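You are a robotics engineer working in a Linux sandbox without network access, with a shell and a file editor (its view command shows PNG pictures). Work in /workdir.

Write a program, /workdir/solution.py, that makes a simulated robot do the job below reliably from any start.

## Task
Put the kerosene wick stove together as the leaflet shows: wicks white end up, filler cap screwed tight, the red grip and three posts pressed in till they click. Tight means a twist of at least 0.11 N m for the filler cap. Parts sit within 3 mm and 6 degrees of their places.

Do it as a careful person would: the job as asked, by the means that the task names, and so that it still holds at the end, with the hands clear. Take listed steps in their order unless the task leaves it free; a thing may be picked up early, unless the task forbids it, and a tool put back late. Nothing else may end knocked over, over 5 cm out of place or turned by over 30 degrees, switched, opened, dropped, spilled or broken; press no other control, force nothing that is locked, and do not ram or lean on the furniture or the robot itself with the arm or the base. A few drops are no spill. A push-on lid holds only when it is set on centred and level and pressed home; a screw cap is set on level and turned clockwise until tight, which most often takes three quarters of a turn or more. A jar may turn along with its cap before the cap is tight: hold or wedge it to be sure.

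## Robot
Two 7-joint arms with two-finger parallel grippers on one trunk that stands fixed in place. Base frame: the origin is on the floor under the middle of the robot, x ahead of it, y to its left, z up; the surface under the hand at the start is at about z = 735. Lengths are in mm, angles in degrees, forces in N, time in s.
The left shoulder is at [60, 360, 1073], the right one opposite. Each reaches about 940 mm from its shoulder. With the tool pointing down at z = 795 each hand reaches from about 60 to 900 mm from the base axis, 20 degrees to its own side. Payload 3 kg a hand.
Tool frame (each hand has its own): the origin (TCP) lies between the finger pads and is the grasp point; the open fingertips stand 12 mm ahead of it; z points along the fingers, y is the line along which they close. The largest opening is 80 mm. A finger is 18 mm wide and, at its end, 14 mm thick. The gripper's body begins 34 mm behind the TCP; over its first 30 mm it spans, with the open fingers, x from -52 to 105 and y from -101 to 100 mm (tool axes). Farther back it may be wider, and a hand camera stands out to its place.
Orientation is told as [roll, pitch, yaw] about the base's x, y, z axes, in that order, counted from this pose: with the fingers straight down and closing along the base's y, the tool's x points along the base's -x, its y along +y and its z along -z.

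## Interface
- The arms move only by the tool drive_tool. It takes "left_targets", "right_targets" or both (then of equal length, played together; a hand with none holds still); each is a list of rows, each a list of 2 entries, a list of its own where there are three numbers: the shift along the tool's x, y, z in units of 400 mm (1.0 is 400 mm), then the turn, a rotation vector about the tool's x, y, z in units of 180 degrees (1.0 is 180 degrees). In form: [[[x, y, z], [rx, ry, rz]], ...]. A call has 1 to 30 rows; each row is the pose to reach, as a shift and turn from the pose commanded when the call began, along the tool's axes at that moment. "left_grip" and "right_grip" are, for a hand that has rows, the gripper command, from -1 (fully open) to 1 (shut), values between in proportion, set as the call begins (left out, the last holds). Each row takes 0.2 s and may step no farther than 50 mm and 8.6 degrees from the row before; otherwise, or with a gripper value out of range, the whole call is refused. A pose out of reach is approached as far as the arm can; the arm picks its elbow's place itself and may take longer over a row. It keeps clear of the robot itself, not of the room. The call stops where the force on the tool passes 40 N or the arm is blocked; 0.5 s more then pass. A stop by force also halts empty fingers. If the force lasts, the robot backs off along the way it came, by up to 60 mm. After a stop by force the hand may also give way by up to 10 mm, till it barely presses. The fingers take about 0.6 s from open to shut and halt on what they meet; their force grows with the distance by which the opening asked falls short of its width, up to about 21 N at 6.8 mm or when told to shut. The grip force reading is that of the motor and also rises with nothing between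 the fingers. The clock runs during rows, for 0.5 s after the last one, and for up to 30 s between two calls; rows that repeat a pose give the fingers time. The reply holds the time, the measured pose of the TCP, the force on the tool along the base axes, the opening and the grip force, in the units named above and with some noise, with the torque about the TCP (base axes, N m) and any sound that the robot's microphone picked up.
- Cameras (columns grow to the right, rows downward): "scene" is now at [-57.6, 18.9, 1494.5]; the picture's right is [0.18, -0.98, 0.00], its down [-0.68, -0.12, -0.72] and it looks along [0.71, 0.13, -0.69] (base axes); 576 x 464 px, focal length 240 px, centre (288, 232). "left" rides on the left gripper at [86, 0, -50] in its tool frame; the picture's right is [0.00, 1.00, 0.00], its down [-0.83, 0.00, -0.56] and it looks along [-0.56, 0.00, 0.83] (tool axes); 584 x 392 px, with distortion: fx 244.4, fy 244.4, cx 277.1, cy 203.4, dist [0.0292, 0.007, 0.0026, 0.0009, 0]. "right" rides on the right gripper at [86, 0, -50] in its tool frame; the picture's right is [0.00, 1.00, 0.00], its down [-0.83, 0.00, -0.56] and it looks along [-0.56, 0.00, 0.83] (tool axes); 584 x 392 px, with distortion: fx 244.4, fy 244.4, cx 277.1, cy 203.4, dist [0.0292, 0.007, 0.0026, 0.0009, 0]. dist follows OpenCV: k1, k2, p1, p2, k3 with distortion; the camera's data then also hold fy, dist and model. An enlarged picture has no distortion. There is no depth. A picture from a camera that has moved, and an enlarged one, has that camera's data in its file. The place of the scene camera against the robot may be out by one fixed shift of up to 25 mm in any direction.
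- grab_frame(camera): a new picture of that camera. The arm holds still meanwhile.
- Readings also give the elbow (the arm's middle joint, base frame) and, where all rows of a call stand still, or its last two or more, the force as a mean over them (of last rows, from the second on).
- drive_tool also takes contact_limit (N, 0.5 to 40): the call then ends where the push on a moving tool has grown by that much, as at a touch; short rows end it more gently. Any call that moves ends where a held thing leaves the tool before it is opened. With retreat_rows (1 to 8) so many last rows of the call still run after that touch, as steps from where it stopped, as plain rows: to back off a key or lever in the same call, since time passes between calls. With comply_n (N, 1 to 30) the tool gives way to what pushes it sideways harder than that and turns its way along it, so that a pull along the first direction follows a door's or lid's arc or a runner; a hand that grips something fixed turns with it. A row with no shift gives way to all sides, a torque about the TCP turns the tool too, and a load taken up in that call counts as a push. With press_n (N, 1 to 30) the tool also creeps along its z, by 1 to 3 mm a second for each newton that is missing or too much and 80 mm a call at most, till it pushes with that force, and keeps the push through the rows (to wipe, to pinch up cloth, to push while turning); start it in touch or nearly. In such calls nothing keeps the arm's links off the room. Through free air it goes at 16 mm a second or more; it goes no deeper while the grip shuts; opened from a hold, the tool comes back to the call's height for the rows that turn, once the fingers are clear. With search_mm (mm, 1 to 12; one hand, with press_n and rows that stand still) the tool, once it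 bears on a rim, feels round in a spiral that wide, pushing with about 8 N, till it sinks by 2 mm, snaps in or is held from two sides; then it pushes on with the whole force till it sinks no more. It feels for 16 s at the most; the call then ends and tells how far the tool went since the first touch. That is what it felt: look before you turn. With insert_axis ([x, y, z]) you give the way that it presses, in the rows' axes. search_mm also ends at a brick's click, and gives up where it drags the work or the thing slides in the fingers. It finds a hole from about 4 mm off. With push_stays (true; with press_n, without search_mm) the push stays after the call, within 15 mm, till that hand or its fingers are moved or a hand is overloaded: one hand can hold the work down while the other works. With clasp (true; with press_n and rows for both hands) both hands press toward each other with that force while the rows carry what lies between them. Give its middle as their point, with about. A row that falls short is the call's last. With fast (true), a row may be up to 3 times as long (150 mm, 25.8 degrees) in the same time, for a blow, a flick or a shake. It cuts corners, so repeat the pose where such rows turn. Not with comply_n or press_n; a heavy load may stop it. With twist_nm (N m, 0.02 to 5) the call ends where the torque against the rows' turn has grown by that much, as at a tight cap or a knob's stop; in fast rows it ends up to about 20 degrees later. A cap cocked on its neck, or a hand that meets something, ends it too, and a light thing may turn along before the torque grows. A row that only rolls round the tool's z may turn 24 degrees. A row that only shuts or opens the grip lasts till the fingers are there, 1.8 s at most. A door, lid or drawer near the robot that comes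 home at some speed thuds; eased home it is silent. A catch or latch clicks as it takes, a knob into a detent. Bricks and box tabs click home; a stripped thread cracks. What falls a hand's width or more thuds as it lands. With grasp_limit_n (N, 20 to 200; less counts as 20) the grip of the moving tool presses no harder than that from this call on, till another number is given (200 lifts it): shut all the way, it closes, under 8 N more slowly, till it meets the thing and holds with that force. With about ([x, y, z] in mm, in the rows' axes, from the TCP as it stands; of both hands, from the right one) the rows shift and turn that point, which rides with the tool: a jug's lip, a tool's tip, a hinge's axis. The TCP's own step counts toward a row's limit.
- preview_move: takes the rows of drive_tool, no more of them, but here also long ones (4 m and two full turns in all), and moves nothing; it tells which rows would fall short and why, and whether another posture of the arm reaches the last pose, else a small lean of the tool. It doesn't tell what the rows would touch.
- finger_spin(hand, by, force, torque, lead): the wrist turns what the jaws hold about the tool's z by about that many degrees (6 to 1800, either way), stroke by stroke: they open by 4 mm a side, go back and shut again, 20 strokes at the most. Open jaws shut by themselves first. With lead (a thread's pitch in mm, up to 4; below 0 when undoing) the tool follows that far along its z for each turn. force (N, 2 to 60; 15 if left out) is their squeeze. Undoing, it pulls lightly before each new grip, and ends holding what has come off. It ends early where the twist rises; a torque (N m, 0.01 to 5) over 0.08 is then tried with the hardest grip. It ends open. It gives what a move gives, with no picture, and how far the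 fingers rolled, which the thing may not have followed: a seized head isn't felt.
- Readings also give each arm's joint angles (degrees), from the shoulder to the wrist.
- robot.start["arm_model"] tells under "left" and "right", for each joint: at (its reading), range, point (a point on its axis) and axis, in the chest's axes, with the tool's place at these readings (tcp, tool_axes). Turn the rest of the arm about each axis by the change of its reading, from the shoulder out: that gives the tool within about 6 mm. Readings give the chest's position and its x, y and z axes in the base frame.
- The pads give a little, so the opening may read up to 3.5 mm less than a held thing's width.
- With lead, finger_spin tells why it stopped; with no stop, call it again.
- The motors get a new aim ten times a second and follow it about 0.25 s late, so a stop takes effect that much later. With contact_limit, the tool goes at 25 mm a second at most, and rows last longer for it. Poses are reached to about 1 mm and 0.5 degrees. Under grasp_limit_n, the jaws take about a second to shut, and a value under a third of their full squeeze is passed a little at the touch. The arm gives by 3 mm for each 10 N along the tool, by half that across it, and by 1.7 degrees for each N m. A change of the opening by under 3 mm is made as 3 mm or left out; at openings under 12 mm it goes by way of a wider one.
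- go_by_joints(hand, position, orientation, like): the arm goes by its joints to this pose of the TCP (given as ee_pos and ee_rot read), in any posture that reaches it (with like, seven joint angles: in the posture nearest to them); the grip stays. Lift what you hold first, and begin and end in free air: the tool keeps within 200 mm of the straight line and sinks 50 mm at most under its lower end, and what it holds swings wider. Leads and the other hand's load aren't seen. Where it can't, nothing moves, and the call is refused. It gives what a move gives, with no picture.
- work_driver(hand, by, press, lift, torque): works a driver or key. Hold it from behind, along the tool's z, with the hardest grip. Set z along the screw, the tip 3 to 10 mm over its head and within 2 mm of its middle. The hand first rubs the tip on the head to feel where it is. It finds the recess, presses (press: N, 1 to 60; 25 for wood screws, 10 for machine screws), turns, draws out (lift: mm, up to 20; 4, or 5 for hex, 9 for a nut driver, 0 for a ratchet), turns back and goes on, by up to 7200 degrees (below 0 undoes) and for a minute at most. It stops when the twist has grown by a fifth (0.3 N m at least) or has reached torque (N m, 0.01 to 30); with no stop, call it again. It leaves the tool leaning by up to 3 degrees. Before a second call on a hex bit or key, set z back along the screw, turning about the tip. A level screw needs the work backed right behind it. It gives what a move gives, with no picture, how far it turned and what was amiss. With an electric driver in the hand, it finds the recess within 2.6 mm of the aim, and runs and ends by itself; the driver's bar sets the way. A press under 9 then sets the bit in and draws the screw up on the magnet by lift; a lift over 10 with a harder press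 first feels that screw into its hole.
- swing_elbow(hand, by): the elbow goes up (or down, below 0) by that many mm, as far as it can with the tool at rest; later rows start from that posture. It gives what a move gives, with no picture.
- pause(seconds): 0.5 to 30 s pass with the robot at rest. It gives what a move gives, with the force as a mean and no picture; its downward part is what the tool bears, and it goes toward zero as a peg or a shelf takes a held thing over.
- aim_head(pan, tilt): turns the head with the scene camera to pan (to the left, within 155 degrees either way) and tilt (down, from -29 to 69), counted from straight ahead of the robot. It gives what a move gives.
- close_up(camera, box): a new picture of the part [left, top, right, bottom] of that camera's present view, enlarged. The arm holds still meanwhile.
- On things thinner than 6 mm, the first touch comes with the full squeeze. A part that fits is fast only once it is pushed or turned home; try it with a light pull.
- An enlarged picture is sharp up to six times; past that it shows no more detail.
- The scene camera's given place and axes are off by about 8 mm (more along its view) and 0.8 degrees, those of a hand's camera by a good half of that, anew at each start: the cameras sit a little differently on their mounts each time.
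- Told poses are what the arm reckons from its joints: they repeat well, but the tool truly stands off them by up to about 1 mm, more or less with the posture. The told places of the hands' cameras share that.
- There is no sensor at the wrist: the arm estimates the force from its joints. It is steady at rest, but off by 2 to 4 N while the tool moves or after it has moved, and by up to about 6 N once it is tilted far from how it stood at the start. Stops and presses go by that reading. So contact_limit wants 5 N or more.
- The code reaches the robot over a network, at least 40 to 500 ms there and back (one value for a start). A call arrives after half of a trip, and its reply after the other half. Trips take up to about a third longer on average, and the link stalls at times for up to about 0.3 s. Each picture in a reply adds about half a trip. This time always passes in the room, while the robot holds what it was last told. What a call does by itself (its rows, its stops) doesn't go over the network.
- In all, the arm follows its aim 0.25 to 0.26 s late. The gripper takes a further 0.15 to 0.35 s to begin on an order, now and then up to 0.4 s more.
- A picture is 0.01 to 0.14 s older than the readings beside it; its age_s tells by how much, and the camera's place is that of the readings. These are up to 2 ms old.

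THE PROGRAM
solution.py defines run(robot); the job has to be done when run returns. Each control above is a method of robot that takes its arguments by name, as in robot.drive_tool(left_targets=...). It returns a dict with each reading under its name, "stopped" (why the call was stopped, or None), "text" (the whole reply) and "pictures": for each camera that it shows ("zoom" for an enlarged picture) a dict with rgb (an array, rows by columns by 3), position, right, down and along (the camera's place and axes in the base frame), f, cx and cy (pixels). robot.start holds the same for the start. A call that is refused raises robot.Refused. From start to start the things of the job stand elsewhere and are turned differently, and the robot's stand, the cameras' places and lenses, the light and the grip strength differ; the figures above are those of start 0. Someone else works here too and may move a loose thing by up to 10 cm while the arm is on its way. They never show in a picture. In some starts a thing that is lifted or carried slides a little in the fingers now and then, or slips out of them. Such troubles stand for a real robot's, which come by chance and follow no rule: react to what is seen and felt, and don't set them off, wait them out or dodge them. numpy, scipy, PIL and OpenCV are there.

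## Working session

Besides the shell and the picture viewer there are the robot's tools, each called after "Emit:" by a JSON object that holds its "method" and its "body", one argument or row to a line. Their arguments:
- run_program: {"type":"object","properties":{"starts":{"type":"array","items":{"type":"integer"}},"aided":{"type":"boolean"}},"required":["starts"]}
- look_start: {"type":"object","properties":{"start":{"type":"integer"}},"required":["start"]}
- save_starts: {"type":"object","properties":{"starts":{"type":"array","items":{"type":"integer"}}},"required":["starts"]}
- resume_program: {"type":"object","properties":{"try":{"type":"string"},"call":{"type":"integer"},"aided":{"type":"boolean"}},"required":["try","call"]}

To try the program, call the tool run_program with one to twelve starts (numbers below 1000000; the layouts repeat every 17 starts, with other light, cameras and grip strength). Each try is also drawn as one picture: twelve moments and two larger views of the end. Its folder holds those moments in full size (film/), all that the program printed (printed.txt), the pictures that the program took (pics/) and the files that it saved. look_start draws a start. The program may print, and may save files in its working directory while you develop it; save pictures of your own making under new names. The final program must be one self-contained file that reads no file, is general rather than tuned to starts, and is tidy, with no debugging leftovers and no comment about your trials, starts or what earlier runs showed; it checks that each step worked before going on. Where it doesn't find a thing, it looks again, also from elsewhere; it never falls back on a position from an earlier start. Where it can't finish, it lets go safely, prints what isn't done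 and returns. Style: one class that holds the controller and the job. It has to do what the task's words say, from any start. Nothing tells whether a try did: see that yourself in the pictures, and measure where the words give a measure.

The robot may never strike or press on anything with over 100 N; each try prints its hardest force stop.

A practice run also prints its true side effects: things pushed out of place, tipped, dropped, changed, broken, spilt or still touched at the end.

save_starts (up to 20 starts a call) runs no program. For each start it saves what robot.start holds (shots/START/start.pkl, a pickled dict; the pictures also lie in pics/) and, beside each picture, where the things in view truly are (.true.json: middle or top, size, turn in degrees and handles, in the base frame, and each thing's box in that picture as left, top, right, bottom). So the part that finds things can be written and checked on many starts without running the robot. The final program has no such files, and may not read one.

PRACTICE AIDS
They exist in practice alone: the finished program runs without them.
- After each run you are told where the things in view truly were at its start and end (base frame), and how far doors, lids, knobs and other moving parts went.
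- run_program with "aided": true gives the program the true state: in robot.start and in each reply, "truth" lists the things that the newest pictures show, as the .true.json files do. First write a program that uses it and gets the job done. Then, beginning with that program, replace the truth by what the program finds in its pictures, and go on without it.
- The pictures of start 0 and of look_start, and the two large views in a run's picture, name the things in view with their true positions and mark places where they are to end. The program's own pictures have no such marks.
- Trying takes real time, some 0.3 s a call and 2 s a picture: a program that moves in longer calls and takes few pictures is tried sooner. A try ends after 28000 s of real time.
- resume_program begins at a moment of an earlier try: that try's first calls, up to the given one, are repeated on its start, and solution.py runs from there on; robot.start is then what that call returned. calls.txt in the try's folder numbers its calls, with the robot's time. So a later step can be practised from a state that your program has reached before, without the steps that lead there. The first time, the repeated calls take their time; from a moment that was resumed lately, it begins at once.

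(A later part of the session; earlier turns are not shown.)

```bash
cd /workdir && cat src/c_vision.py
```

```text
# --------------------------------------------------------------------------------- vision

def outline(edges, eyes):
    """For each eye (in the thing's frame): edge points, their tangents, and which face the eye."""
    centres, radii, faces = edges[:, :3], edges[:, 3], edges[:, 6]
    x, y, z = np.moveaxis(eyes[:, None, :].astype(np.float32) - centres, -1, 0)
    away = np.hypot(x, y) + 1e-6
    cos = np.minimum(np.abs(radii) / away, 1)
    sin = np.sqrt(1 - cos * cos) * np.sign(radii)
    side = faces == 0
    wx = np.where(side, (cos * x - sin * y) / away, edges[:, 4])
    wy = np.where(side, (cos * y + sin * x) / away, edges[:, 5])
    points = centres + np.stack([wx, wy, 0 * wx], -1) * np.abs(radii)[:, None]
    tangents = np.stack([-wy * ~side, wx * ~side, side + 0 * wx], -1)
    flank = (wx * x + wy * y > radii) & (faces != 2)
    return points, tangents, np.where(side, cos < 0.5, flank | (z * faces > 0))


def blocked(tubes, points, eye):
    """Which points the tubes hide from the eye; all in the same frame."""
    start, ray = points - tubes[:, None, :3], eye - points + 1e-6
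    height, radius, bore = tubes.T[3:, :, None]
    ends = np.clip([(z - start[..., 2]) / ray[:, 2] for z in (0.2, height - 0.2)], 0, 1)
    first, last, start, ray = ends.min(0), ends.max(0), start[..., :2], ray[:, :2]
    nearest = np.clip(-np.sum(start * ray, -1) / np.sum(ray * ray, -1), first, last)
    radii = length(start + np.stack([nearest, first, last])[..., None] * ray)
    return ((last > first) & (radii[0] < radius - 0.2) & (radii.max(0) > bore + 0.2)).any(0)


def pixels(view, points):
    """Where points, given in the camera's frame, show in its picture."""
    return points[..., :2] / np.maximum(points[..., 2:], 1) * view.focal + view.centre


def sample(image, places):
    """Values of an image at places (any shape x 2); zero outside of it."""
    flat = places.reshape(-1, 2).astype(np.float32)
    rows = np.pad(flat, ((0, -len(flat) % 1024 or 1024), (0, 0))).reshape(-1, 1024, 2)
    values = cv2.remap(image, rows, None, cv2.INTER_LINEAR).reshape(-1, *image.shape[2:])
    return values[:len(flat)].reshape(places.shape[:-1] + image.shape[2:])


def in_sight(view, points, others=()):
    """Where points of the room show in a view, and which of them nothing hides."""
    local = carry(inverse(view.camera), points)
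    places = pixels(view, local)
    shown = sample(view.range, places) > np.abs(local[..., 2])
    for other in others:
        frame = inverse(other.pose)
        local, eye = carry(frame, points[shown]), spot(frame @ view.camera)
        bounds = np.array([[0, 0, -1, other.form.height + 2, other.form.radius + 1, -1]])
        hidden = blocked(bounds, local, eye)
        if hidden.any():
            hidden[hidden] = blocked(other.form.tubes, local[hidden], eye)
            shown[shown] = ~hidden
    return places, shown


def hide(view, things):
    """The same view, with its range of sight ending just before the things."""
    local = carry(inverse(view.camera), skin_of(things))
    places = np.round(pixels(view, local)).astype(int)
    inside = np.all((places >= 0) & (places < view.range.shape[::-1]), 1) & (local[:, 2] > 0)
    depth = np.full_like(view.range, np.inf)
    np.minimum.at(depth, tuple(places[inside].T[::-1]), local[inside, 2].astype(np.float32) - 1)
    depth = np.minimum(view.range, cv2.erode(depth, np.ones((3, 3))))
    return SimpleNamespace(**{**vars(view), "range": depth})


def masked(view, points):
    """The same view, with its range of sight ending before the hull round some points."""
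    local, depth = carry(inverse(view.camera), points), view.range.copy()
    local = local[local[:, 2] > 15]
    corners = cv2.convexHull(np.round(pixels(view, local)).astype(np.int32))
    cv2.fillConvexPoly(depth, corners, float(local[:, 2].min()))
    cv2.polylines(depth, [corners], True, float(local[:, 2].min()), 7)
    return SimpleNamespace(**{**vars(view), "range": np.minimum(view.range, depth)})


def visible_edges(thing, view, others):
    """The thing's edge points in sight, where they show, and their directions in the picture."""
    eye = spot(inverse(thing.pose) @ view.camera)
    points, tangents, facing = (a[0] for a in outline(thing.form.edges, eye[None]))
    points, tangents = points[facing], tangents[facing]
    places, shown = in_sight(view, carry(thing.pose, points), others)
    points, places = points[shown], places[shown]
    ahead = pixels(view, carry(inverse(view.camera) @ thing.pose, points + 0.1 * tangents[shown]))
    return points, places, unit(ahead - places)


def edge_field(image):
    """Per pixel, the doubled direction of the edge there; its length goes from 0 to 1."""
    gx, gy = (cv2.Sobel(image, -1, *d) / 8 for d in ((1, 0), (0, 1)))
    xx, yy, xy = ((a * b).mean(2) for a, b in ((gx, gx), (gy, gy), (gx, gy)))
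    strongest = cv2.dilate(xx + yy, np.ones((5, 5)))
    return np.dstack([yy - xx, -2 * xy]) / (strongest + 2.5 ** 2)[..., None]


def agreement(values, x, y):
    """How well values of the edge field agree with edges in the directions x, y."""
    return (values[..., 0] * (x * x - y * y) + values[..., 1] * 2 * x * y) / (x * x + y * y + 1e-9)


def edge_share(form, poses, views, blur, most=None):
    """For each pose, the share of the form's edges that the views show within blur (mm)."""
    edges = form.edges[::len(form.edges) // most + 1] if most else form.edges
    sums, counts = np.zeros((2, len(poses)))
    for view in views:
        frame = inverse(view.camera).astype(np.float32)
        middles = carry(frame, spot(poses) + axis_of(poses) * form.height / 2)
        inside = np.flatnonzero(sample(view.range, pixels(view, middles)))
        if not len(inside):
            continue
        sigma = np.clip(blur * view.focal / np.median(middles[inside, 2]), 0.3, 8)
        field = np.dstack([cv2.GaussianBlur(view.field, (0, 0), sigma), view.range])
        for some in np.array_split(inside, len(inside) * len(edges) // 50000 + 1):
            local = frame @ poses[some].astype(np.float32)
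            eyes = -np.einsum("nij,ni->nj", local[:, :3, :3], spot(local))
            points, tangents, facing = outline(edges, eyes)
            points, tangents = carry(local, points), tangents @ local[:, :3, :3].swapaxes(1, 2)
            ways = tangents[..., :2] * points[..., 2:] - points[..., :2] * tangents[..., 2:]
            values = sample(field, pixels(view, points))
            weights = facing & (values[..., 2] > np.abs(points[..., 2]))
            sums[some] += np.sum(agreement(values, ways[..., 0], ways[..., 1]) * weights, 1)
            counts[some] += np.sum(weights, 1)
    return sums / (counts + 0.5 * len(edges))


def white_of(lens, opening):
    """The colour cast of a hand camera, from how it shows the light grey roots of the fingers."""
    points = grid([11], np.outer((1, -1), opening / 2 + np.arange(9, 16, 2)).ravel(), (-16, -20, -24))
    colours = sample(lens.image, pixels(lens, carry(inverse(lens.place), points))) + 4
    return np.clip(np.median(colours / colours[:, 1:2], 0), 0.8, 1.25)


def colour_share(colour, points, views, unseen=0.0):
    """For each group of points (groups x points x 3), the share that the views show in a colour."""
    sums, counts = np.zeros((2,) + points.shape[:2])
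    for view in views:
        places, shown = in_sight(view, points)
        red, green, blue = (sample(view.image, places[shown]) + 4).T
        warm, yellow = np.log(red / green), np.log(green / blue)
        grey = ramp(np.abs(warm) + np.abs(yellow), 0.34, 0.22)
        sums[shown] += {"red": ramp(warm, 0.4, 0.6), "grey": grey,
                        "brass": ramp(yellow, 0.42, 0.58) * ramp(warm, 0.68, 0.53),
                        "white": grey * ramp(green / view.brightness, 0.8, 1.1)}[colour]
        counts += shown
    return (sums.sum(1) + unseen / 2) / (counts.sum(1) + 1 / 2)


def paint_share(form, poses, views):
    """For each pose, how far the views show the form's colours where they belong (0 to 1)."""
    shares = np.ones(len(poses))
    for colour, points in form.paint.items():
        share = colour_share(colour, carry(poses, points), views, 0.5)
        shares *= ramp(share, 0.3, 0.95) if colour == "red" else ramp(share, 0.1, 0.45)
    return shares


def evidence(thing, views, others=(), slack=0.7):
    """How well the views show a thing within slack (mm) of its pose, from 0 to 1, and how many
    whole outlines of it they should show."""
    values = [np.zeros(0)]
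    for view in views:
        _, places, along = visible_edges(thing, view, [*others, thing])
        reach = slack * view.focal / length(middle(thing) - spot(view.camera))
        across = np.multiply.outer(spread(-reach, reach, 0.6), along[:, ::-1] * (1, -1))
        values.append(agreement(sample(view.field, places + across), *along.T).max(0))
    values = np.concatenate(values)
    return values.sum() / max(len(values), 1), len(values) / len(thing.form.edges)


def belief(thing, views, slack=0.8):
    share, seen = evidence(thing, views, (), slack)
    return share * seen / (seen + 0.4) * paint_share(thing.form, thing.pose[None], views)[0]


def turned_over(thing):
    return make(thing.kind, thing.pose @ rise(thing.form.height) @ turn(X, 180), thing.form)


def marks_share(thing, views):
    return evidence(make(thing.kind, thing.pose, thing.form.marks), views, [thing])[0]


def match(thing, view, others, reach):
    """Finds the picture's edges within reach (mm) of the thing's own.

    Gives the edge points in the thing's frame, their normals in the picture, where the edges lie
    along those, and how strong they are.
    """
    points, places, along = visible_edges(thing, view, [*others, thing])
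    normals = along[:, ::-1] * (1, -1)
    depths = carry(inverse(view.camera) @ thing.pose, points)[:, 2]
    span = np.maximum(reach * view.focal / depths, 1.5)
    widest = int(span.max(initial=0) + 2)
    steps = spread(-widest, widest, 0.5)
    lines = places[:, None] + steps[:, None] * normals[:, None]
    profile = sum(sample(view.image, lines + k * along[:, None]) for k in (-1.5, 0, 1.5)) / 3
    slope = length(profile[:, 2:] - profile[:, :-2]) / 3 ** 0.5
    left, peak, right, steps = slope[:, :-2], slope[:, 1:-1], slope[:, 2:], steps[2:-2]
    strength = peak ** 2 / (peak ** 2 + 5.0 ** 2) * ((peak >= left) & (peak > right))
    strength *= np.abs(steps) <= span[:, None]
    best = np.argmax(strength * np.sqrt(peak) * np.exp(-(steps / span[:, None]) ** 2), 1)
    left, peak, right, strength = (a[np.arange(len(best)), best]
                                   for a in (left, peak, right, strength))
    rest = np.clip(0.25 * (right - left) / (2 * peak - left - right + 1e-6), -0.25, 0.25)
    return SimpleNamespace(points=points, normals=normals, strength=strength,
                           edges=np.sum(places * normals, 1) + steps[best] + rest)


def misfit(found, thing, view):
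    """How far (mm) the matched edges lie off, and how that changes with a small motion of the
    thing and of the camera, each in its own frame."""
    local = inverse(view.camera) @ thing.pose
    points = carry(local, found.points)
    errors = np.sum(pixels(view, points) * found.normals, 1) - found.edges
    pull = np.c_[found.normals, -np.sum(found.normals * points[:, :2], 1) / points[:, 2]]
    own = pull @ local[:3, :3]
    return (errors * points[:, 2] / view.focal,
            np.c_[own, np.radians(np.cross(found.points, own))],
            -np.c_[pull, np.radians(np.cross(points, pull))])


def doubt(thing, shifts, turns, axes=None):
    """The weight of what is known of a pose, given how far it may shift along and turn about the
    axes of another pose, or else about its middle along the room's axes."""
    to_axes = inverse(motion(middle(thing)) if axes is None else axes) @ thing.pose
    rotation = to_axes[:3, :3]
    lever = np.radians(np.cross(spot(to_axes), rotation.T).T)
    rows = np.block([[rotation, lever], [np.zeros((3, 3)), rotation]]) / np.r_[shifts, turns][:, None]
    return rows.T @ rows + np.diag([0, 0, 0, 0, 0, 0 if thing.form.period else 1e4])


def standing(thing, shift, turning=10):
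    return doubt(thing, (shift, shift, 0.01), (0.01, 0.01, turning))


def adjust(things, doubts, views, others, reaches, mounts=None, first=None):
    """Moves the things, and the cameras on their mounts if given, till the edges agree.

    Each round matches edges within one of the reaches; first may give the matches to begin with.
    """
    hands, count = sorted({view.hand for view in views}) if mounts else [], len(things)
    known = block_diag(*doubts, *[np.diag(np.repeat([5.0, 0.5], 3) ** -2)] * len(hands))
    total = np.concatenate([np.zeros(6 * count)]
                           + [np.r_[spot(mounts[h]), rotation_of(mounts[h])] for h in hands])
    for reach in reaches:
        matches = first or [(i, view, match(thing, view, others, reach))
                            for i, thing in enumerate(things) for view in views]
        for scale in (50, 5, 1, 0.4) if first else (0.4 * reach,) * 3:
            matrix, vector = known.copy(), known @ total
            for i, view, found in (m for m in matches if len(m[2].points)):
                errors, by_thing, by_camera = misfit(found, things[i], view)
                blocks = [i] + [count + k for k, hand in enumerate(hands) if hand == view.hand]
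                columns = np.add.outer(6 * np.array(blocks), np.arange(6)).ravel()
                slopes = np.c_[by_thing, by_camera][:, :len(columns)]
                weighted = slopes.T * found.strength / (1 + (errors / scale) ** 2) / 0.7 ** 2
                matrix[np.ix_(columns, columns)] += weighted @ slopes
                vector[columns] += weighted @ errors
            steps = -np.linalg.solve(matrix, vector).reshape(-1, 6)
            total += steps.ravel()
            for thing, step in zip(things, steps):
                thing.pose = thing.pose @ motion(step[:3], step[3:])
            for hand, step in zip(hands, steps[count:]):
                mounts[hand] = mounts[hand] @ motion(step[:3], step[3:])
            for view in views if mounts else ():
                view.camera = view.told @ mounts[view.hand]
        first = None


def jolted(thing, view, others, pivot):
    """The pose that a view shows, if the thing may have slid a little and turned about a pivot.

    It keeps its pose unless another one fits clearly better.
    """
    points, _, along = visible_edges(thing, view, others)
    x, y, yaw = grid(spread(-9, 9, 1.5), spread(-9, 9, 1.5), spread(-16, 16, 1.3)).T
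    poses = motion(pivot + np.c_[x, y, 0 * x]) @ turn(Z, yaw) @ motion(-pivot) @ thing.pose
    blur = 0.7 * view.focal / length(pivot - spot(view.camera))
    places = pixels(view, carry(np.float32(inverse(view.camera) @ poses), points))
    scores = agreement(sample(cv2.GaussianBlur(view.field, (0, 0), blur), places), *along.T).sum(1)
    found = make(thing.kind, poses[np.argmax(scores - np.abs(yaw) / 10)], thing.form)
    rest = [other for other in others if other is not thing]
    adjust([found], [standing(found, 3, 0.6)], [view], rest, (1.5, 0.8))
    gain = evidence(found, [view], rest)[0] - evidence(thing, [view], rest)[0]
    return found.pose if (gain - 0.05) * len(points) > 6 else thing.pose


def locate(kind, pose, view, stages):
    """Finds an upright thing near a pose in the view of a camera that isn't calibrated yet.

    Each stage searches a span with a step, at some turns.
    """
    thing = make(kind, pose)
    for span, step, yaws in [*stages, (2, 0.7, range(-2, 3))]:
        x, y, yaw = grid(spread(-span, span, step), spread(-span, span, step), yaws).T
        poses = motion(np.c_[x, y, 0 * x]) @ thing.pose @ turn(Z, yaw)
        scores = edge_share(thing.form, poses, [view], step / 2.5) * (1 - np.hypot(x, y) / 1000)
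        thing.pose = poses[np.argmax(scores)]
    adjust([thing], [doubt(thing, (5, 5, 5), (1, 1, 2))], [view], [], (2, 1.2, 0.8))
    share, seen = evidence(thing, [view])
    return thing if share > 0.4 and seen > 0.3 else None


def guesses(form, ground, tilt, views, count):
    """The likeliest poses of a thing that has this tilt and rests over one of the ground's points."""
    leaning = turn(Y, tilt) @ rise(-form.height / 2)
    middles = ground.points - carry(leaning, form.hull)[:, 2].min() * Z
    if form.paint:
        colour, points = list(form.paint.items())[0 if tilt else -1]
        centred = tilt and not form.period or colour == "red"
        probes = middles[:, None] + (0 if centred else carry(leaning, points))
        shares = colour_share(colour, probes, views)
        likeliest = np.argsort(-shares)[:600 if tilt and colour != "grey" else 4000]
        middles = middles[likeliest[shares[likeliest] > 0.15]]
    turned = turn(Z, np.arange(0, 360 if tilt % 180 else (form.period or 0) % 360 or 1, 15)) @ leaning
    poses = (motion(middles)[:, None] @ turned).reshape(-1, 4, 4)
    for most, keep in ((14, 30000), (24 + int(form.radius), 3000)):
        if len(poses) > keep or keep == 3000:
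            scores = edge_share(form, poses, views, 1.2 + form.radius / 40, most)
            best = np.argsort(-scores)[:keep]
            poses, scores = poses[best], scores[best]
    points = carry(poses, form.hull[::len(form.hull) // 60])
    buried = np.mean(points[..., 2] < ground.tops[cells(points)] - 28, 1) > 0.08 + 3 / form.radius
    poses = poses[np.argsort(-scores * paint_share(form, poses, views) * ~buried)]
    features = np.c_[spot(poses @ rise(form.height / 2)), 15 * axis_of(poses)]
    return poses[apart(features, 8 + form.radius / 5, count)]


def rested(form, poses, ground):
    """The poses lifted out of the bench, or let down onto what is under them."""
    sunk, afloat = -headroom(ground.bench, poses, form.hull), headroom(ground.tops, poses, form.hull)
    return rise(np.maximum(sunk, 0) - np.maximum(afloat, 0)) @ poses


def polish(form, poses, leaning, ground, views, random):
    """Improves each pose by trying smaller and smaller changes, and tells how good it then is.

    Only the leaning ones may change their tilt.
    """
    def best(trials, blur, most=None):
        flat = rested(form, trials.reshape(-1, 4, 4), ground)
        scores = edge_share(form, flat, views, blur, most) * paint_share(form, flat, views)
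        chosen = scores.reshape(len(trials), -1).argmax(1) + trials.shape[1] * np.arange(len(trials))
        return flat[chosen], scores[chosen]

    size = (len(poses), 40)
    for scale in (2.5, 2.0, 1.6, 1.2, 0.9, 0.6):
        if form.period and scale >= 2:
            poses, _ = best(poses[:, None] @ turn(Z, np.arange(0, form.period, 2)), 0.6 * scale)
        steps = random.normal(0, scale, size + (6,)) * (random.random(size + (6,)) < 0.6)
        steps[:, 0] = steps[~leaning, :, 2:5] = 0
        pivots = motion(spot(poses[:, None] @ rise(form.height * random.integers(0, 2, size))))
        turns = np.degrees(steps[..., 3:] * 2 / np.hypot(form.height, 2 * form.radius))
        changes = pivots @ motion(steps[..., :3], turns) @ inverse(pivots)
        poses, scores = best(changes @ poses[:, None], 0.6 * scale, 100)
    return poses, scores


def candidates(model, ground, tilts, views, count, random):
    """Well matched copies of a thing of which there are so many, the most believable first.

    At a tilt that is no multiple of 90 degrees the thing leans on something, at any angle.
    """
    form, found = model.form, []
    starts = [(pose, leans) for tilt in tilts
              for pose in guesses(form, ground, tilt, views, count + (6 if tilt else 20))
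              for leans in ([False, True] if tilt == 0 else [tilt % 90 != 0])]
    if not starts or not views:
        return []
    poses, leaning = (np.array(column) for column in zip(*starts))
    poses, scores = polish(form, poses, leaning, ground, views, random)
    for k in np.argsort(-scores)[:4 * count + 6]:
        first, give = make(model.kind, poses[k], form), 8 if leaning[k] else 0.1
        ends = [first, turned_over(first)] if abs(poses[k, 2, 2]) < 0.9 else [first]
        if form.marks:
            ends = [max(ends, key=partial(marks_share, views=views))]
        for thing in ends:
            if scores[k] > 0.6 * scores.max() and belief(thing, views, 1.5) > 0.25:
                known = doubt(thing, (3, 3, give / 10), (give, give, 8))
                adjust([thing], [known], views, [], (1.5, 1))
                unlikely = 0.04 * leaning[k] + 0.1 * (axis_of(thing.pose)[2] < -0.9)
                thing.belief = belief(thing, views) - unlikely
                found.append(thing)
    return sorted(found, key=lambda thing: -thing.belief)
```

```bash
cd /workdir && cat src/d_plan.py
```

```text
# ------------------------------------------------------------------------------- planning

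SHOULDERS = {"left": np.array([60.0, 360, 1073]), "right": np.array([60.0, -360, 1073])}
MID_ROLL = {"left": -45, "right": 45}
UPPER_ARM, FOREARM, REACH = 327, 393, 702  # the reach counts from the shoulder to the wrist
DOWN = turn(Y, 180)
MAP_CORNER, MAP_SIZE = np.array([380, -800]), (820, 1700)
BODY = np.vstack([
    box((-21, -101, -42), (21, 101, -34), 8), box((-25, -102, -107), (25, 102, -44), 11),
    box((-33, -33, -107), (33, 33, -85), 11), box((-53, -17, -82), (-28, 17, -40), 9),
    box((74, -15, -77), (106, 15, -42), 9), box((25, -7, -94), (80, 7, -64), 11),
    *(polar(49, spread(0, 360, 15), z) for z in spread(-200, -107, 16))])

# Width between the pads, place of the grip seen from above, and the heights that the pads may take.
HOLDS = {
    "red grip": (24, 0 * X, 0, 18.6), "filler cap": (29, 0 * X, 0, 16.8),
    "wick": (11.6, 0 * X, 14.5, 36), "narrow sleeve": (51.6, 0 * X, 0, 84),
    "wide sleeve": (3, 50.3 * Y, 0, 90), "drum": (3.5, 63.7 * Y, 0, 108),
    "spreader": (15.5, 0 * X, 9.5, 27), "post": (14, 0 * X, 0, 120.8),
    "pan support": (6, -46 * X, 3, 22.5), "neck": (18.8, 0 * X, 0, 13.2),
}


def finger(opening, side):
    """Points on the tip and on the root of a finger, in the tool's frame."""
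    tip, root = box((-9, 0, -5.3), (9, 14, 12.3), 3.6), box((-11, 0, -34), (11, 14, -5.3), 5)
    root[:, 1] += 6 + 6 * ramp(root[:, 2], -5.3, -22) - 6 * ramp(root[:, 2], -12, -5.3)
    return [(points + opening / 2 * Y) * (1, side, 1) for points in (tip, root)]


@cache
def fingers(opening):
    return np.vstack(finger(opening, 1) + finger(opening, -1))


def cells(points):
    found = np.clip(points[..., :2] - MAP_CORNER + 0.5, 0, np.subtract(MAP_SIZE, 1)).astype(int)
    return found[..., 0], found[..., 1]


def room_of(things):
    """Height maps of the things, a cell to a millimetre, by the margin that they keep."""
    heights, points = np.full(MAP_SIZE, TABLE, np.float32), skin_of(things).astype(np.float32)
    np.maximum.at(heights, cells(points), points[:, 2])
    shapes = {1: cv2.MORPH_RECT, 4: cv2.MORPH_ELLIPSE, 9: cv2.MORPH_ELLIPSE, 50: cv2.MORPH_RECT}
    return {margin: cv2.dilate(heights, cv2.getStructuringElement(kind, (2 * margin + 1,) * 2))
            for margin, kind in shapes.items()}


def ground_of(things, centre, halves, step):
    """What a part may rest on: height maps, and points at each such height round a centre."""
    places = centre[:2] + grid(*(spread(-half, half, step) for half in halves))
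    tops, near = room_of(things)[1], np.ones((21, 21))
    bench = np.minimum(tops, BOARD)
    levels = np.stack([cv2.erode(bench, near), cv2.dilate(bench, near), tops])[:, *cells(places)]
    keep = np.r_[[levels[0] > 0], np.diff(levels, axis=0) > 5] & (levels < 900)
    points = np.vstack([np.c_[places, level][mask] for level, mask in zip(levels, keep)])
    return SimpleNamespace(points=points, tops=tops, bench=cv2.erode(bench, near[:7, :7]))


def headroom(heights, poses, points):
    """For each pose, how far its points stay above a height map."""
    points = carry(poses.astype(np.float32), points.astype(np.float32))
    return (points[..., 2] - heights[cells(points)]).min(-1)


def flange(hand, poses):
    """From the shoulder to where the tool's axis meets the wrist."""
    return spot(poses) - 207 * axis_of(poses) - SHOULDERS[hand]


def wrist(hand, poses):
    end, axis = flange(hand, poses), axis_of(poses)
    return end - 88 * unit(end - axis * np.sum(end * axis, -1, keepdims=True))


def roll(hand, poses):
    """How far the wrist's last joint stands from the middle of its range, roughly."""
    level = motion(rotation=swing(axis_of(poses), -Z)) @ poses
    return wrap(bearing(-level[..., :3, 0]) - bearing(flange(hand, poses)) - MID_ROLL[hand])


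def bend(hand, poses):
    """How far the wrist is bent down from straight, with the elbow up."""
    joint, axis = wrist(hand, poses), axis_of(poses)
    opposite = np.minimum((length(joint) ** 2 + FOREARM ** 2 - UPPER_ARM ** 2)
                          / (2 * FOREARM * length(joint)), 1)
    ahead = np.sum(axis * unit(joint * (1, 1, 0)), -1)
    return 168 - angle(joint, Z) - np.degrees(np.arccos(opposite) + np.arctan2(ahead, -axis[..., 2]))


def arm_headroom(room, hand, poses):
    joint = wrist(hand, poses)
    points = SHOULDERS[hand] + np.stack([flange(hand, poses), joint, 0.85 * joint, 0.7 * joint])
    return (points[..., 2] - room[50][cells(points)]).min(0) - 65


def safe_height(room, hand, poses, opening, load):
    """The heights at which the arm, the tool and a load that may slide clear everything well."""
    gaps = [headroom(room[9], poses, np.vstack([fingers(opening), BODY])),
            headroom(room[9], poses, load) - 10, arm_headroom(room, hand, poses)]
    return spot(poses)[..., 2] + 12 - np.min(gaps, 0)


def sweep(hand, start, goal, shares, floor=0):
    """Poses on the way between two others: not below the floor, and within the wrist's range.

    A wrist that is nearly straight could flip over on the way, so the tool then travels upright.
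    """
    ends = np.array([start, goal])
    yaws = roll(hand, ends) + bearing(flange(hand, ends)) + MID_ROLL[hand]
    mix = tilting = np.c_[1 - shares, shares]
    far = length(spot(goal) - spot(start)) > 100 or angle(*axis_of(ends)) > 12
    if far and bend(hand, ends).min() < 15:
        mix, tilting = ramp(mix, 0.25, 0.75), ramp(mix, 0.75, 1)
    poses = motion(mix @ spot(ends), tilting @ swing(-Z, axis_of(ends))) @ turn(Z, mix @ yaws) @ DOWN
    poses[:, 2, 3] = np.maximum(poses[:, 2, 3], floor)
    joint = wrist(hand, poses)
    beyond = np.maximum(length(joint) - max(REACH, length(wrist(hand, ends)).max()) - 3, 0)
    return motion(-beyond[:, None] * unit(joint * (1, 1, 0))) @ poses


def paced(way, step=42):
    """Rows along a way (a function from shares to poses) that start and end gently."""
    for count in range(2, 200):
        poses = way((1 - np.cos(np.linspace(0, np.pi, count))) / 2)
        moves = inverse(poses[:-1]) @ poses[1:]
        if length(spot(moves)).max() <= step and length(rotation_of(moves)).max() <= 8:
            break
    return poses[1:]


def line(start, goal, shares):
    shift, turning = spot(goal) - spot(start), rotation_of(inverse(start) @ goal)
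    return motion(np.outer(shares, shift)) @ start @ motion(rotation=np.outer(shares, turning))


def tool_costs(room, hand, poses, opening, budget=np.inf, slack=False):
    """How awkward each pose of the tool is; infinite if it is out of reach or touches something."""
    stretch, rolled, bent = length(wrist(hand, poses)), np.abs(roll(hand, poses)), bend(hand, poses)
    costs = ((angle(axis_of(poses), -Z) / 22) ** 2 + 6 * ramp(stretch, 640, REACH) ** 2
             + 3 * ramp(rolled, 90, 150) ** 2 + 6 * ramp(bent, 10, -25) ** 2)
    costs[(stretch > REACH + 5 * slack) | (rolled > 150 + 8 * slack) | (bent < -25 - 5 * slack)
          | (arm_headroom(room, hand, poses) < -5 * slack)] = np.inf
    for margin, points, least, weight in (
            (1, fingers(opening), 1 - slack, np.inf), (1 if slack else 4, BODY, 2, np.inf),
            (4, fingers(opening), 3, 3), (9, BODY, 8, 3)):
        left = np.flatnonzero(costs < budget)
        lack = ramp(headroom(room[margin], poses[left], points), least, least - 3)
        costs[left[lack > 0]] += weight * lack[lack > 0]
    return costs


@cache
def grasps_for(kind):
    """Poses of the tool in a part's frame that give a good hold, the best first."""
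    width, place, low, high = HOLDS[kind]
    tilt, depth, aside, flip = grid(np.arange(-70, 71, 5.0), (-5, -2, 1, 4, 8, 12, 17),
                                    (0, 5, 8, 10.5), (0, 180) if place.any() else (0,)).T
    offsets = np.c_[aside * np.sign(tilt), 0 * tilt, high - depth]
    poses = motion(place) @ turn(Z, flip) @ motion(offsets, np.outer(tilt, Y)) @ DOWN
    touched = carry(inverse(poses), place + np.outer(np.arange(low, high, 0.5), Z))
    contact = 0.5 * np.sum((np.abs(touched[..., 0]) < 8.5) & (np.abs(touched[..., 2] - 3.5) < 8.8), 1)
    costs = 6 * ramp(contact, 15, 5) ** 2 + aside / 4 + (17 - depth) / 20
    part, opening = make(kind, motion((750, 0, 900))), width + 12
    room = room_of([part])
    good = ((contact >= 6) & ((aside == 0) | (np.abs(tilt) >= 25) & ~place.any())
            & (carry(poses, fingers(width))[..., 2].min(1) > low)
            & (headroom(room[1], part.pose @ poses, fingers(opening)) > 1)
            & (headroom(room[4], part.pose @ poses, BODY) > 3))
    least = costs + (tilt / 22) ** 2
    return [SimpleNamespace(pose=poses[k], cost=costs[k], least=least[k], opening=opening)
            for k in np.argsort(least) if good[k]]


def fastening_grasps(kind):
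    """Ways to hold the cap for screwing, to hold a post for pressing, or to push on the grip."""
    if kind == "post":
        return [grasp for grasp in grasps_for(kind) if angle(axis_of(grasp.pose), -Z) < 21]
    above, tilts = (9.7, [0]) if kind == "filler cap" else (23, [0, 5, -5, 10, -10, 15, -15])
    return [SimpleNamespace(pose=rise(above) @ turn(Y, tilt) @ DOWN @ rise(-12.3), cost=0,
                            least=(tilt / 22) ** 2, opening=HOLDS[kind][0] + 12) for tilt in tilts]


def spun(form, pose):
    """The poses of a part that look the same, as far as their y axis is about level."""
    if form.period:
        return pose @ turn(Z, np.arange(0, 360, form.period))
    poses = pose @ turn(Z, bearing(pose[2, :2]) + np.arange(0, 360, 10))
    return poses[np.abs(poses[:, 2, 1]) < 0.26]


def cheapest(room, hands, grasps, sources, targets, shunned, extra=0.0, budget=60.0):
    """The best way to take a part from one of the source poses to one of the target poses.

    Without sources, the part is in the hand already. Poses of the tool near shunned ones cost more.
    """
    def costs_of(hand, poses, opening, limit):
        costs = tool_costs(room, hand, poses, opening, limit)
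        for other_hand, pose, penalty in shunned:
            near = length((spot(poses) - spot(pose))[:, :2]) < 15
            alike = ramp(np.einsum("nij,ij->n", poses[:, :3, :3], pose[:3, :3]), 2.4, 2.98)
            costs += penalty * near * alike * (hand == other_hand)
        return costs

    best = None
    for grasp, hand in ((grasp, hand) for grasp in grasps for hand in hands):
        if grasp.least >= budget:
            break
        puts, picks = targets @ grasp.pose, None if sources is None else sources @ grasp.pose
        costs = np.zeros((1, 1)) + grasp.cost
        if picks is not None:
            costs = costs + costs_of(hand, picks, grasp.opening, budget - grasp.least)[:, None]
            if costs.min() >= budget:
                continue
            costs = costs + np.abs(roll(hand, picks)[:, None] - roll(hand, puts)) / 200
        costs = costs + extra + costs_of(hand, puts, grasp.opening, budget - costs.min())
        source, target = np.unravel_index(np.argmin(costs), costs.shape)
        if costs[source, target] < budget:
            budget = costs[source, target]
            best = SimpleNamespace(
                hand=hand, grasp=grasp, cost=budget, source=source, target=targets[target],
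                pick=None if picks is None else picks[source], put=puts[target])
    return best


def free_spots(room, form, origin, count=10):
    """Places on the board with room for a part, the most open and the handiest first."""
    space = cv2.distanceTransform(np.uint8(np.abs(room[1] - BOARD) < 0.5), cv2.DIST_L2, 5)
    space = np.minimum(space - 0.7 * form.radius, cv2.distanceTransform(
        np.uint8(room[1] < BOARD + 0.5), cv2.DIST_L2, 5) - form.radius)[::5, ::5]
    places = np.argwhere(space > 10) * 5 + MAP_CORNER
    far = [np.maximum(length(places - shoulder[:2]) - 750, 0) for shoulder in SHOULDERS.values()]
    costs = (0.4 * np.minimum(*far) + 0.1 * np.maximum(*far) + 0.02 * length(places - origin[:2])
             - np.minimum(space[space > 10], 25 + form.height / 3))
    places = places[np.argsort(costs)]
    places = places[apart(places, 45, count)]
    return motion(np.c_[places, np.full(len(places), BOARD)])
```

```bash
cd /workdir && sed -n 1,360p src/e_robot.py
```

```text
# -------------------------------------------------------------------------------- the job

PARKED = {"left": motion((430, 500, 1050)) @ DOWN, "right": motion((430, -480, 1050)) @ DOWN}
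FASTENED = ("red grip", "filler cap", "post")

# The tilts to search a thing in, one group after the other, and the belief that a find needs.
# Only a find of the first group is trusted from afar.
SEARCHES = {
    "red grip": [([0], 0.48), ([0, 45, 90, 180], 0.3)],
    "filler cap": [([0], 0.44), ([0, 45, 90, 180], 0.3)],
    "spreader": [([0], 0.42), ([0, 35, 145, 180], 0.3)],
    "wick": [([0], 0.37), ([0, 20, 45, 70, 90], 0.26)],
    "post": [([0], 0.35), ([0], 0.28), ([45, 80, 90], 0.4)],
    "pan support": [([0], 0.35), ([0], 0.28), ([180], 0.35)],
    "tank": [([0], 0.35), ([0], 0.29)], "any": [([0], 0.38), ([0, 12], 0.3), ([90], 0.5)],
}


class StoveBuilder:
    """Drives the arms and does the job. A step that goes wrong raises RuntimeError."""

    def __init__(self, robot):
        self.robot, self.reply, self.heard = robot, robot.start, ""
        self.random = np.random.default_rng(0)
        self.lenses, self.mounts = {}, {}
        for self.hand in ("right", "left"):
            lens = self.lenses[self.hand] = self.view_of(robot.start["pictures"][self.hand])
            lens.place, self.mounts[self.hand] = inverse(self.tool()) @ lens.told, np.eye(4)
            lens.white = white_of(lens, self.reading("opening"))
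        self.stove = self.goal = self.held = None
        self.fixtures, self.loose, self.fitted, self.shunned = [], [], [], []
        self.lost = [make(kind, None) for kind, seats in SEATS.items() for _ in seats]
        self.seats = {kind: list(seats) for kind, seats in SEATS.items()}

    # ---- moving

    def call(self, control, **arguments):
        self.reply = {**self.reply, **getattr(self.robot, control)(**arguments)}
        self.heard += self.reply["text"]

    def reading(self, name):
        return np.array(self.reply[f"{self.hand}_{name}"], float)

    def tool(self):
        rotation = Rotation.from_euler("xyz", self.reading("ee_rot"), degrees=True)
        return motion(self.reading("ee_pos"), rotation.as_rotvec(degrees=True)) @ DOWN

    def rows(self, poses):
        steps = inverse(self.tool()) @ poses
        turns = rotation_of(steps)
        for before, this in zip(turns, turns[1:]):
            if length(this - before) > 180:
                this -= 360 * unit(this)
        rows = np.stack([spot(steps) / 400, turns / 180], 1)
        return {f"{self.hand}_targets": rows.tolist()}

    def drive(self, poses, opening=None, **options):
        """Runs the working hand through the poses, or till it is stopped."""
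        if opening is not None:
            options[f"{self.hand}_grip"] = float(np.clip(1 - opening / 40, -1, 1))
        while len(poses):
            turned = length(rotation_of(inverse(self.tool()) @ poses[:30]))
            count = int(np.cumprod(turned < 160).sum())
            self.call("drive_tool", **self.rows(poses[:count]), **options)
            if self.held and not self.holds(self.held.kind):
                part, self.held = self.held, None
                part.pose = self.tool() @ part.in_hand
                self.lose(part)
                raise RuntimeError(f"the {part.kind} slipped out of the fingers")
            if self.reply["stopped"] or length(spot(self.tool()) - spot(poses[count - 1])) > 7:
                return
            poses = poses[count:]

    def travel(self, poses, opening=None):
        """Drives through free air and makes sure of the arrival."""
        self.drive(poses, opening)
        for _ in range(3):
            miss = inverse(self.tool()) @ poses[-1]
            if self.reply["stopped"] or length(spot(miss)) > 25 or length(rotation_of(miss)) > 15:
                break
            if length(spot(miss)) < 3 and length(rotation_of(miss)) < 1.5:
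                return
            self.call("pause", seconds=0.5)
            self.drive(paced(partial(line, self.tool(), poses[-1])))
        self.shunned.append((self.hand, poses[-1], 5))
        if self.reply["stopped"]:
            raise RuntimeError(self.reply["stopped"])
        self.untangle()
        raise RuntimeError(f"the {self.hand} arm fell short")

    def untangle(self):
        """Lifts the hand high, and takes the arm by its joints to its rest, in its first posture."""
        for _ in range(12):
            if (low := spot(PARKED[self.hand])[2] - spot(self.tool())[2]) > 10:
                self.drive(rise(np.linspace(0, low, 12)[1:]) @ self.tool())
        self.call("go_by_joints", hand=self.hand, position=spot(PARKED[self.hand]).tolist(),
                  orientation=[0, 0, 0], like=self.robot.start[f"{self.hand}_joint angles"])

    def set_fingers(self, opening):
        self.drive(self.tool()[None], opening)

    def holds(self, kind):
        width = HOLDS[kind][0]
        return max(width - 4.5, 0.45 * width) < self.reading("opening") < width + 3

    def load(self):
        return carry(self.held.in_hand, self.held.form.hull) if self.held else np.zeros((1, 3))

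    def above(self, room, pose, opening, least=0):
        """The pose raised till the hand is clear of all around it, and by the least given."""
        height = safe_height(room, self.hand, pose[None], opening, self.load())[0]
        return rise(max(height - spot(pose)[2], least)) @ pose

    def glide(self, room, goal, opening=None):
        """Goes up, across and down to the goal, no higher than the room asks for."""
        start, widths = self.tool(), {int(self.reading("opening")), int(opening or 0)} - {0}
        way = sweep(self.hand, start, goal, np.linspace(0, 1, 120))
        floor = max(safe_height(room, self.hand, way, w, self.load()).max() for w in widths or [0])
        across = partial(sweep, self.hand, start, goal, floor=floor)
        first, last = across(np.array([0.0, 1.0]))
        if spot(first)[2] > spot(start)[2] + 3:
            self.travel(paced(partial(line, start, first), 25))
        self.travel(np.concatenate([paced(across), paced(partial(line, last, goal))]), opening)

    def lower(self, goal):
        """Goes straight down to the goal or a touch; tells how far above the goal that ended."""
        top = rise(spot(self.tool())[2] - spot(goal)[2]) @ goal
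        miss = inverse(self.tool()) @ top
        if length(spot(miss)) > 2 or length(rotation_of(miss)) > 1:
            self.travel(paced(partial(line, self.tool(), top)))
        for _ in range(2):
            gap = spot(self.tool())[2] - spot(goal)[2]
            heights = np.r_[np.arange(0, 18, 3), np.arange(18, 400, 10)]
            self.drive(rise(heights[heights < max(gap - 2, 1)][::-1]) @ goal, contact_limit=7)
            gap = spot(self.tool())[2] - spot(goal)[2]
            if gap < 4 or self.reading("ft_force")[2] > 5:
                break
        return gap

    def press(self, force, **options):
        down = -self.tool()[2, :3]
        self.drive(np.array([self.tool()] * 8), press_n=force, insert_axis=down.tolist(), **options)

    def use(self, hand):
        """Makes this the working hand, with the other one out of its way."""
        if hand != self.hand:
            self.park()
            self.hand = hand

    def park(self):
        if length(spot(self.tool()) - spot(PARKED[self.hand])) > 10:
            self.glide(self.room(), PARKED[self.hand])

    # ---- seeing

    def things(self):
        return [thing for thing in [self.stove, *self.fixtures, *self.loose]
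                if thing and not among(thing, self.lost)]

    def room(self, without=(), plus=()):
        """The height maps of what is known. A lost part might stand anywhere."""
        room = room_of([thing for thing in self.things() if not among(thing, without)] + [*plus])
        if self.lost:
            tallest = BOARD + max(thing.form.height for thing in self.lost)
            room = {margin: np.maximum(heights, tallest) for margin, heights in room.items()}
        return room

    def lose(self, thing):
        self.loose = [part for part in self.loose if part is not thing]
        self.lost.append(thing)

    def view_of(self, picture, white=1):
        axes = Rotation.from_matrix(np.c_[picture["right"], picture["down"], picture["along"]])
        image = cv2.GaussianBlur(np.float32(picture["rgb"]) / white, (0, 0), 0.7)
        return SimpleNamespace(
            hand=self.hand, told=motion(picture["position"], axes.as_rotvec(degrees=True)),
            focal=float(picture["f"]), centre=np.float32([picture["cx"], picture["cy"]]) - 0.5,
            image=image, field=edge_field(image), brightness=np.median(image[..., 1]),
            range=np.pad(np.full(np.subtract(image.shape[:2], 6), 1500, np.float32), 3))

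    def picture(self, target=None, half=None):
        """A view from the working hand: all of it, or a half width (mm) round a target."""
        lens, tool = self.lenses[self.hand], self.tool()
        size = np.array(lens.range.shape[::-1]) / 2
        centre, halves = size, size - 0.5
        if half:
            local = carry(inverse(tool @ lens.place), target[None])[0]
            halves = halves * min(half * lens.focal / local[2] / size[0], 1)
            centre = np.clip(pixels(lens, local), halves + 0.1, 2 * size - halves - 0.1)
        self.call("close_up", camera=self.hand, box=np.r_[centre - halves, centre + halves].tolist())
        view = self.view_of(self.reply["pictures"]["zoom"], lens.white)
        view.told[:3, 3] = spot(tool @ lens.place)
        view.camera = view.told @ self.mounts[self.hand]
        for points in (part for side in (1, -1) for part in finger(self.reading("opening"), side)):
            view = masked(view, carry(tool, points))
        return view

    def past_load(self, view):
        """The view without what the held part covers."""
        if not self.held:
            return view
        self.held.pose = self.tool() @ self.held.in_hand
        if self.held.kind == "pan support":
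            return hide(view, [self.held])
        return masked(view, carry(self.held.pose, self.held.form.hull))

    def look(self, target, heading, slant, distance, half=None):
        """Pictures a target from about that distance, looking that way, that far off the vertical.

        Gives a list of one view, or of none if the hand can't get to any such place.
        """
        room, opening = self.room(), self.reading("opening") if self.held else 80
        yaw, pitch, off, scale = grid(range(0, 360, 10), range(-30, 31, 10), (-8, 4, 16),
                                      (0.85, 1, 1.2, 1.5)).T
        poses = turn(Z, yaw) @ turn(Y, pitch) @ DOWN
        cameras = poses @ self.lenses[self.hand].place
        sights = axis_of(cameras @ turn(X, off))
        poses = motion(target - sights * (distance * scale)[:, None] - spot(cameras)) @ poses
        costs = (angle(sights, polar(np.tan(np.radians(slant)), heading, -1)) + np.abs(pitch) / 5
                 + np.abs(off - 4) / 5 + 40 * np.abs(scale - 1))
        fit = ((length(wrist(self.hand, poses)) < REACH - 8) & (np.abs(roll(self.hand, poses)) < 145)
               & (bend(self.hand, poses) > 15))
        for some in np.array_split(poses[fit][np.argsort(costs[fit])[:1600]], 8):
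            heights = safe_height(room, self.hand, some, int(opening), self.load())
            for pose in some[heights < spot(some)[:, 2]][:9:3]:
                if self.in_reach([pose]):
                    self.glide(room, pose, None if self.held else opening)
                    return [self.past_load(self.picture(target, half))]
        return []

    def in_reach(self, stops):
        """Asks the robot whether the working hand can pass through these poses in turn."""
        stops = [self.tool(), *stops]
        poses = [sweep(self.hand, a, b, np.arange(1, 5) / 4) for a, b in zip(stops, stops[1:])]
        try:
            answer = self.robot.preview_move(**self.rows(np.concatenate(poses)))
        except self.robot.Refused:
            return False
        return "fall short" not in answer["text"]

    def calibrate(self, thing, target, viewpoints):
        """Finds how the working hand's camera truly sits, from views all round a known thing."""
        views, first = [], []
        for view in (view for where in viewpoints for view in self.look(target, *where)):
            if seen := locate(thing.kind, thing.pose, view, [(22, 2, [0])]):
                views.append(view)
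                first.append((0, view, match(seen, view, [], 0.8)))
        if len(views) < 3:
            raise RuntimeError(f"the {thing.kind} can't be seen well")
        adjust([thing], [standing(thing, 20)], views, [], (0.8, 1.2, 0.9, 0.8), self.mounts, first)
        return views

    def find_landmark(self, kind, hand, expected, stages):
        """Finds the tank or the racks roughly."""
        self.use(hand)
        for aside, heading in ((0, 0), (120, 0), (-120, 0), (0, 40), (0, -40)):
            for view in self.look(expected + aside * Y, heading, 30, 400):
                if thing := locate(kind, motion(expected), view, stages):
                    return make(kind, motion([*spot(thing.pose)[:2], BOARD])
                                @ turn(Z, bearing(thing.pose[:, 0])))
        raise RuntimeError(f"the {kind} can't be found")

    def survey(self):
        """Calibrates both cameras and finds all that is on the table."""
        self.hand = "right"
        self.stove = tank = self.find_landmark("tank", "left", np.array([850, 130, BOARD]),
                                               [(250, 4, [0]), (4, 2, range(0, 360, 3))])
        self.fixtures = [make("bench", motion(spot(tank.pose) - 62 * X))]
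        views = self.calibrate(tank, spot(tank.pose) + 60 * Z, [
            (0, 35, 340, 170), (0, 35, 210, 150), (-80, 30, 260, 150), (80, 30, 260, 150),
            (-160, 15, 240, 150)])
        views += self.sweep_bench(["left"], 0, 20)
        racks = self.find_landmark("racks", "right", spot(self.fixtures[0].pose) + RACKS,
                                   [(120, 2.5, [0])])
        views += self.calibrate(racks, spot(racks.pose) + (20, 0, 15), [
            (0, 10, 330, 260), (0, 35, 240, 260), (-85, 22, 270, 260), (85, 22, 270, 260),
            (170, 15, 280, 260)])
        self.fixtures = [racks, make("bench", racks.pose @ motion(-RACKS))]
        for heading, slant, distance in ((50, 35, 340), (70, 40, 220)):
            views += self.look(spot(tank.pose) + 60 * Z, heading, slant, distance, 160)
        views += self.sweep_bench(["right"], 0, 20)
        for reaches in ((2.5, 1.5, 1), (1.5, 1)):
            things = [tank, racks, *self.loose]
            adjust(things, [standing(t, 5) for t in things], views, things, reaches, self.mounts)
            self.fixtures[1].pose = racks.pose @ motion(-RACKS)
            self.recognise(views)
        while self.lost:
            self.find_lost()

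    def sweep_bench(self, hands, heading, slant):
        views = []
        for hand in [self.hand] if self.held else hands:
            self.use(hand)
            for y in (360, 200, 40) if hand == "left" else (-90, -240, -390):
                views += self.look(spot(self.fixtures[-1].pose) + (-50, y, 0), heading, slant, 340)
        return views

    def find_lost(self):
        """Looks for a lost thing: closely where it was last seen, then wider, then everywhere."""
        thing, hands = self.lost[0], sorted(SHOULDERS, key=lambda hand: hand != self.hand)
        attempt, stage = divmod(thing.searches, 3)
        thing.searches += 1
        if attempt > 3:
            raise LookupError(f"the {thing.kind} can't be found")
        if thing.pose is None or stage == 2:
            thing.searches = 3 * attempt + 3
            views = self.sweep_bench(hands, *[(50, 25), (-50, 25), (0, 5), (0, 40)][attempt])
            self.check_loose(views)
            self.recognise(views)
            return
        place, views = np.array([*middle(thing)[:2], BOARD + 15]), []
        if not self.held:
            self.use(min(hands, key=lambda h: length(place - SHOULDERS[h]) - 120 * (h == self.hand)))
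        sides = [(-90, 28), (0, 25), (90, 28)] if stage == 0 else [(130, 20), (0, 5), (-130, 20)]
        for heading, slant in sides:
            views += self.look(place, heading + 25 * attempt, slant, 280, 190 + 150 * stage)
        self.check_loose(views)
        self.recognise(views, place, 140 + 100 * stage)

    def recognise(self, views, near=None, span=None):
        """Searches the views for the lost things, within a span of a place or all over the table.

        What seems to lie or lean in a search all over stays lost till it was seen from nearby.
        """
        views = [hide(view, [t for t in self.things() if t.kind != "bench"]) for view in views]
        centre, halves = spot(self.fixtures[-1].pose) - 20 * X, (215, 560)
        if span:
            centre, halves = near, (span, span)
        wanted = [thing for thing in self.lost if not span or thing.pose is None
                  or length(middle(thing) - near) < span]
        seen = list(self.loose)
        for kind in sorted({thing.kind for thing in wanted}, key=lambda k: -len(SHAPES[k].skin)):
            missing = [thing for thing in wanted if thing.kind == kind]
            form = missing[0].form
            ground = ground_of(self.things(), centre, halves, min(3 + form.radius / 20, 5))
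            ground.points = ground.points[ground.points[:, 0] < spot(self.fixtures[-1].pose)[0] + 158]
            for rank, (tilts, least) in enumerate(SEARCHES.get(kind, SEARCHES["any"])):
                count = None
                while missing and len(missing) != count:
                    count = len(missing)
                    for found in candidates(missing[0], ground, tilts, views, count, self.random):
                        if missing and found.belief > least and not any(
                                overlap(found, other) for other in seen):
                            missing.sort(key=lambda thing: thing.pose is not None
                                         and -length(middle(thing) - middle(found)))
                            upright = angle(axis_of(found.pose), Z) < 1
                            self.restore(missing.pop(), found, span or upright and rank == 0)
                            seen.append(found)
                            views = [hide(view, [found]) for view in views]

    def restore(self, thing, found, sure):
        thing.pose = found.pose
        if sure:
            thing.searches, self.lost = 0, [other for other in self.lost if other is not thing]
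            if thing is not self.stove:
                self.loose.append(thing)

    def check_loose(self, views):
```

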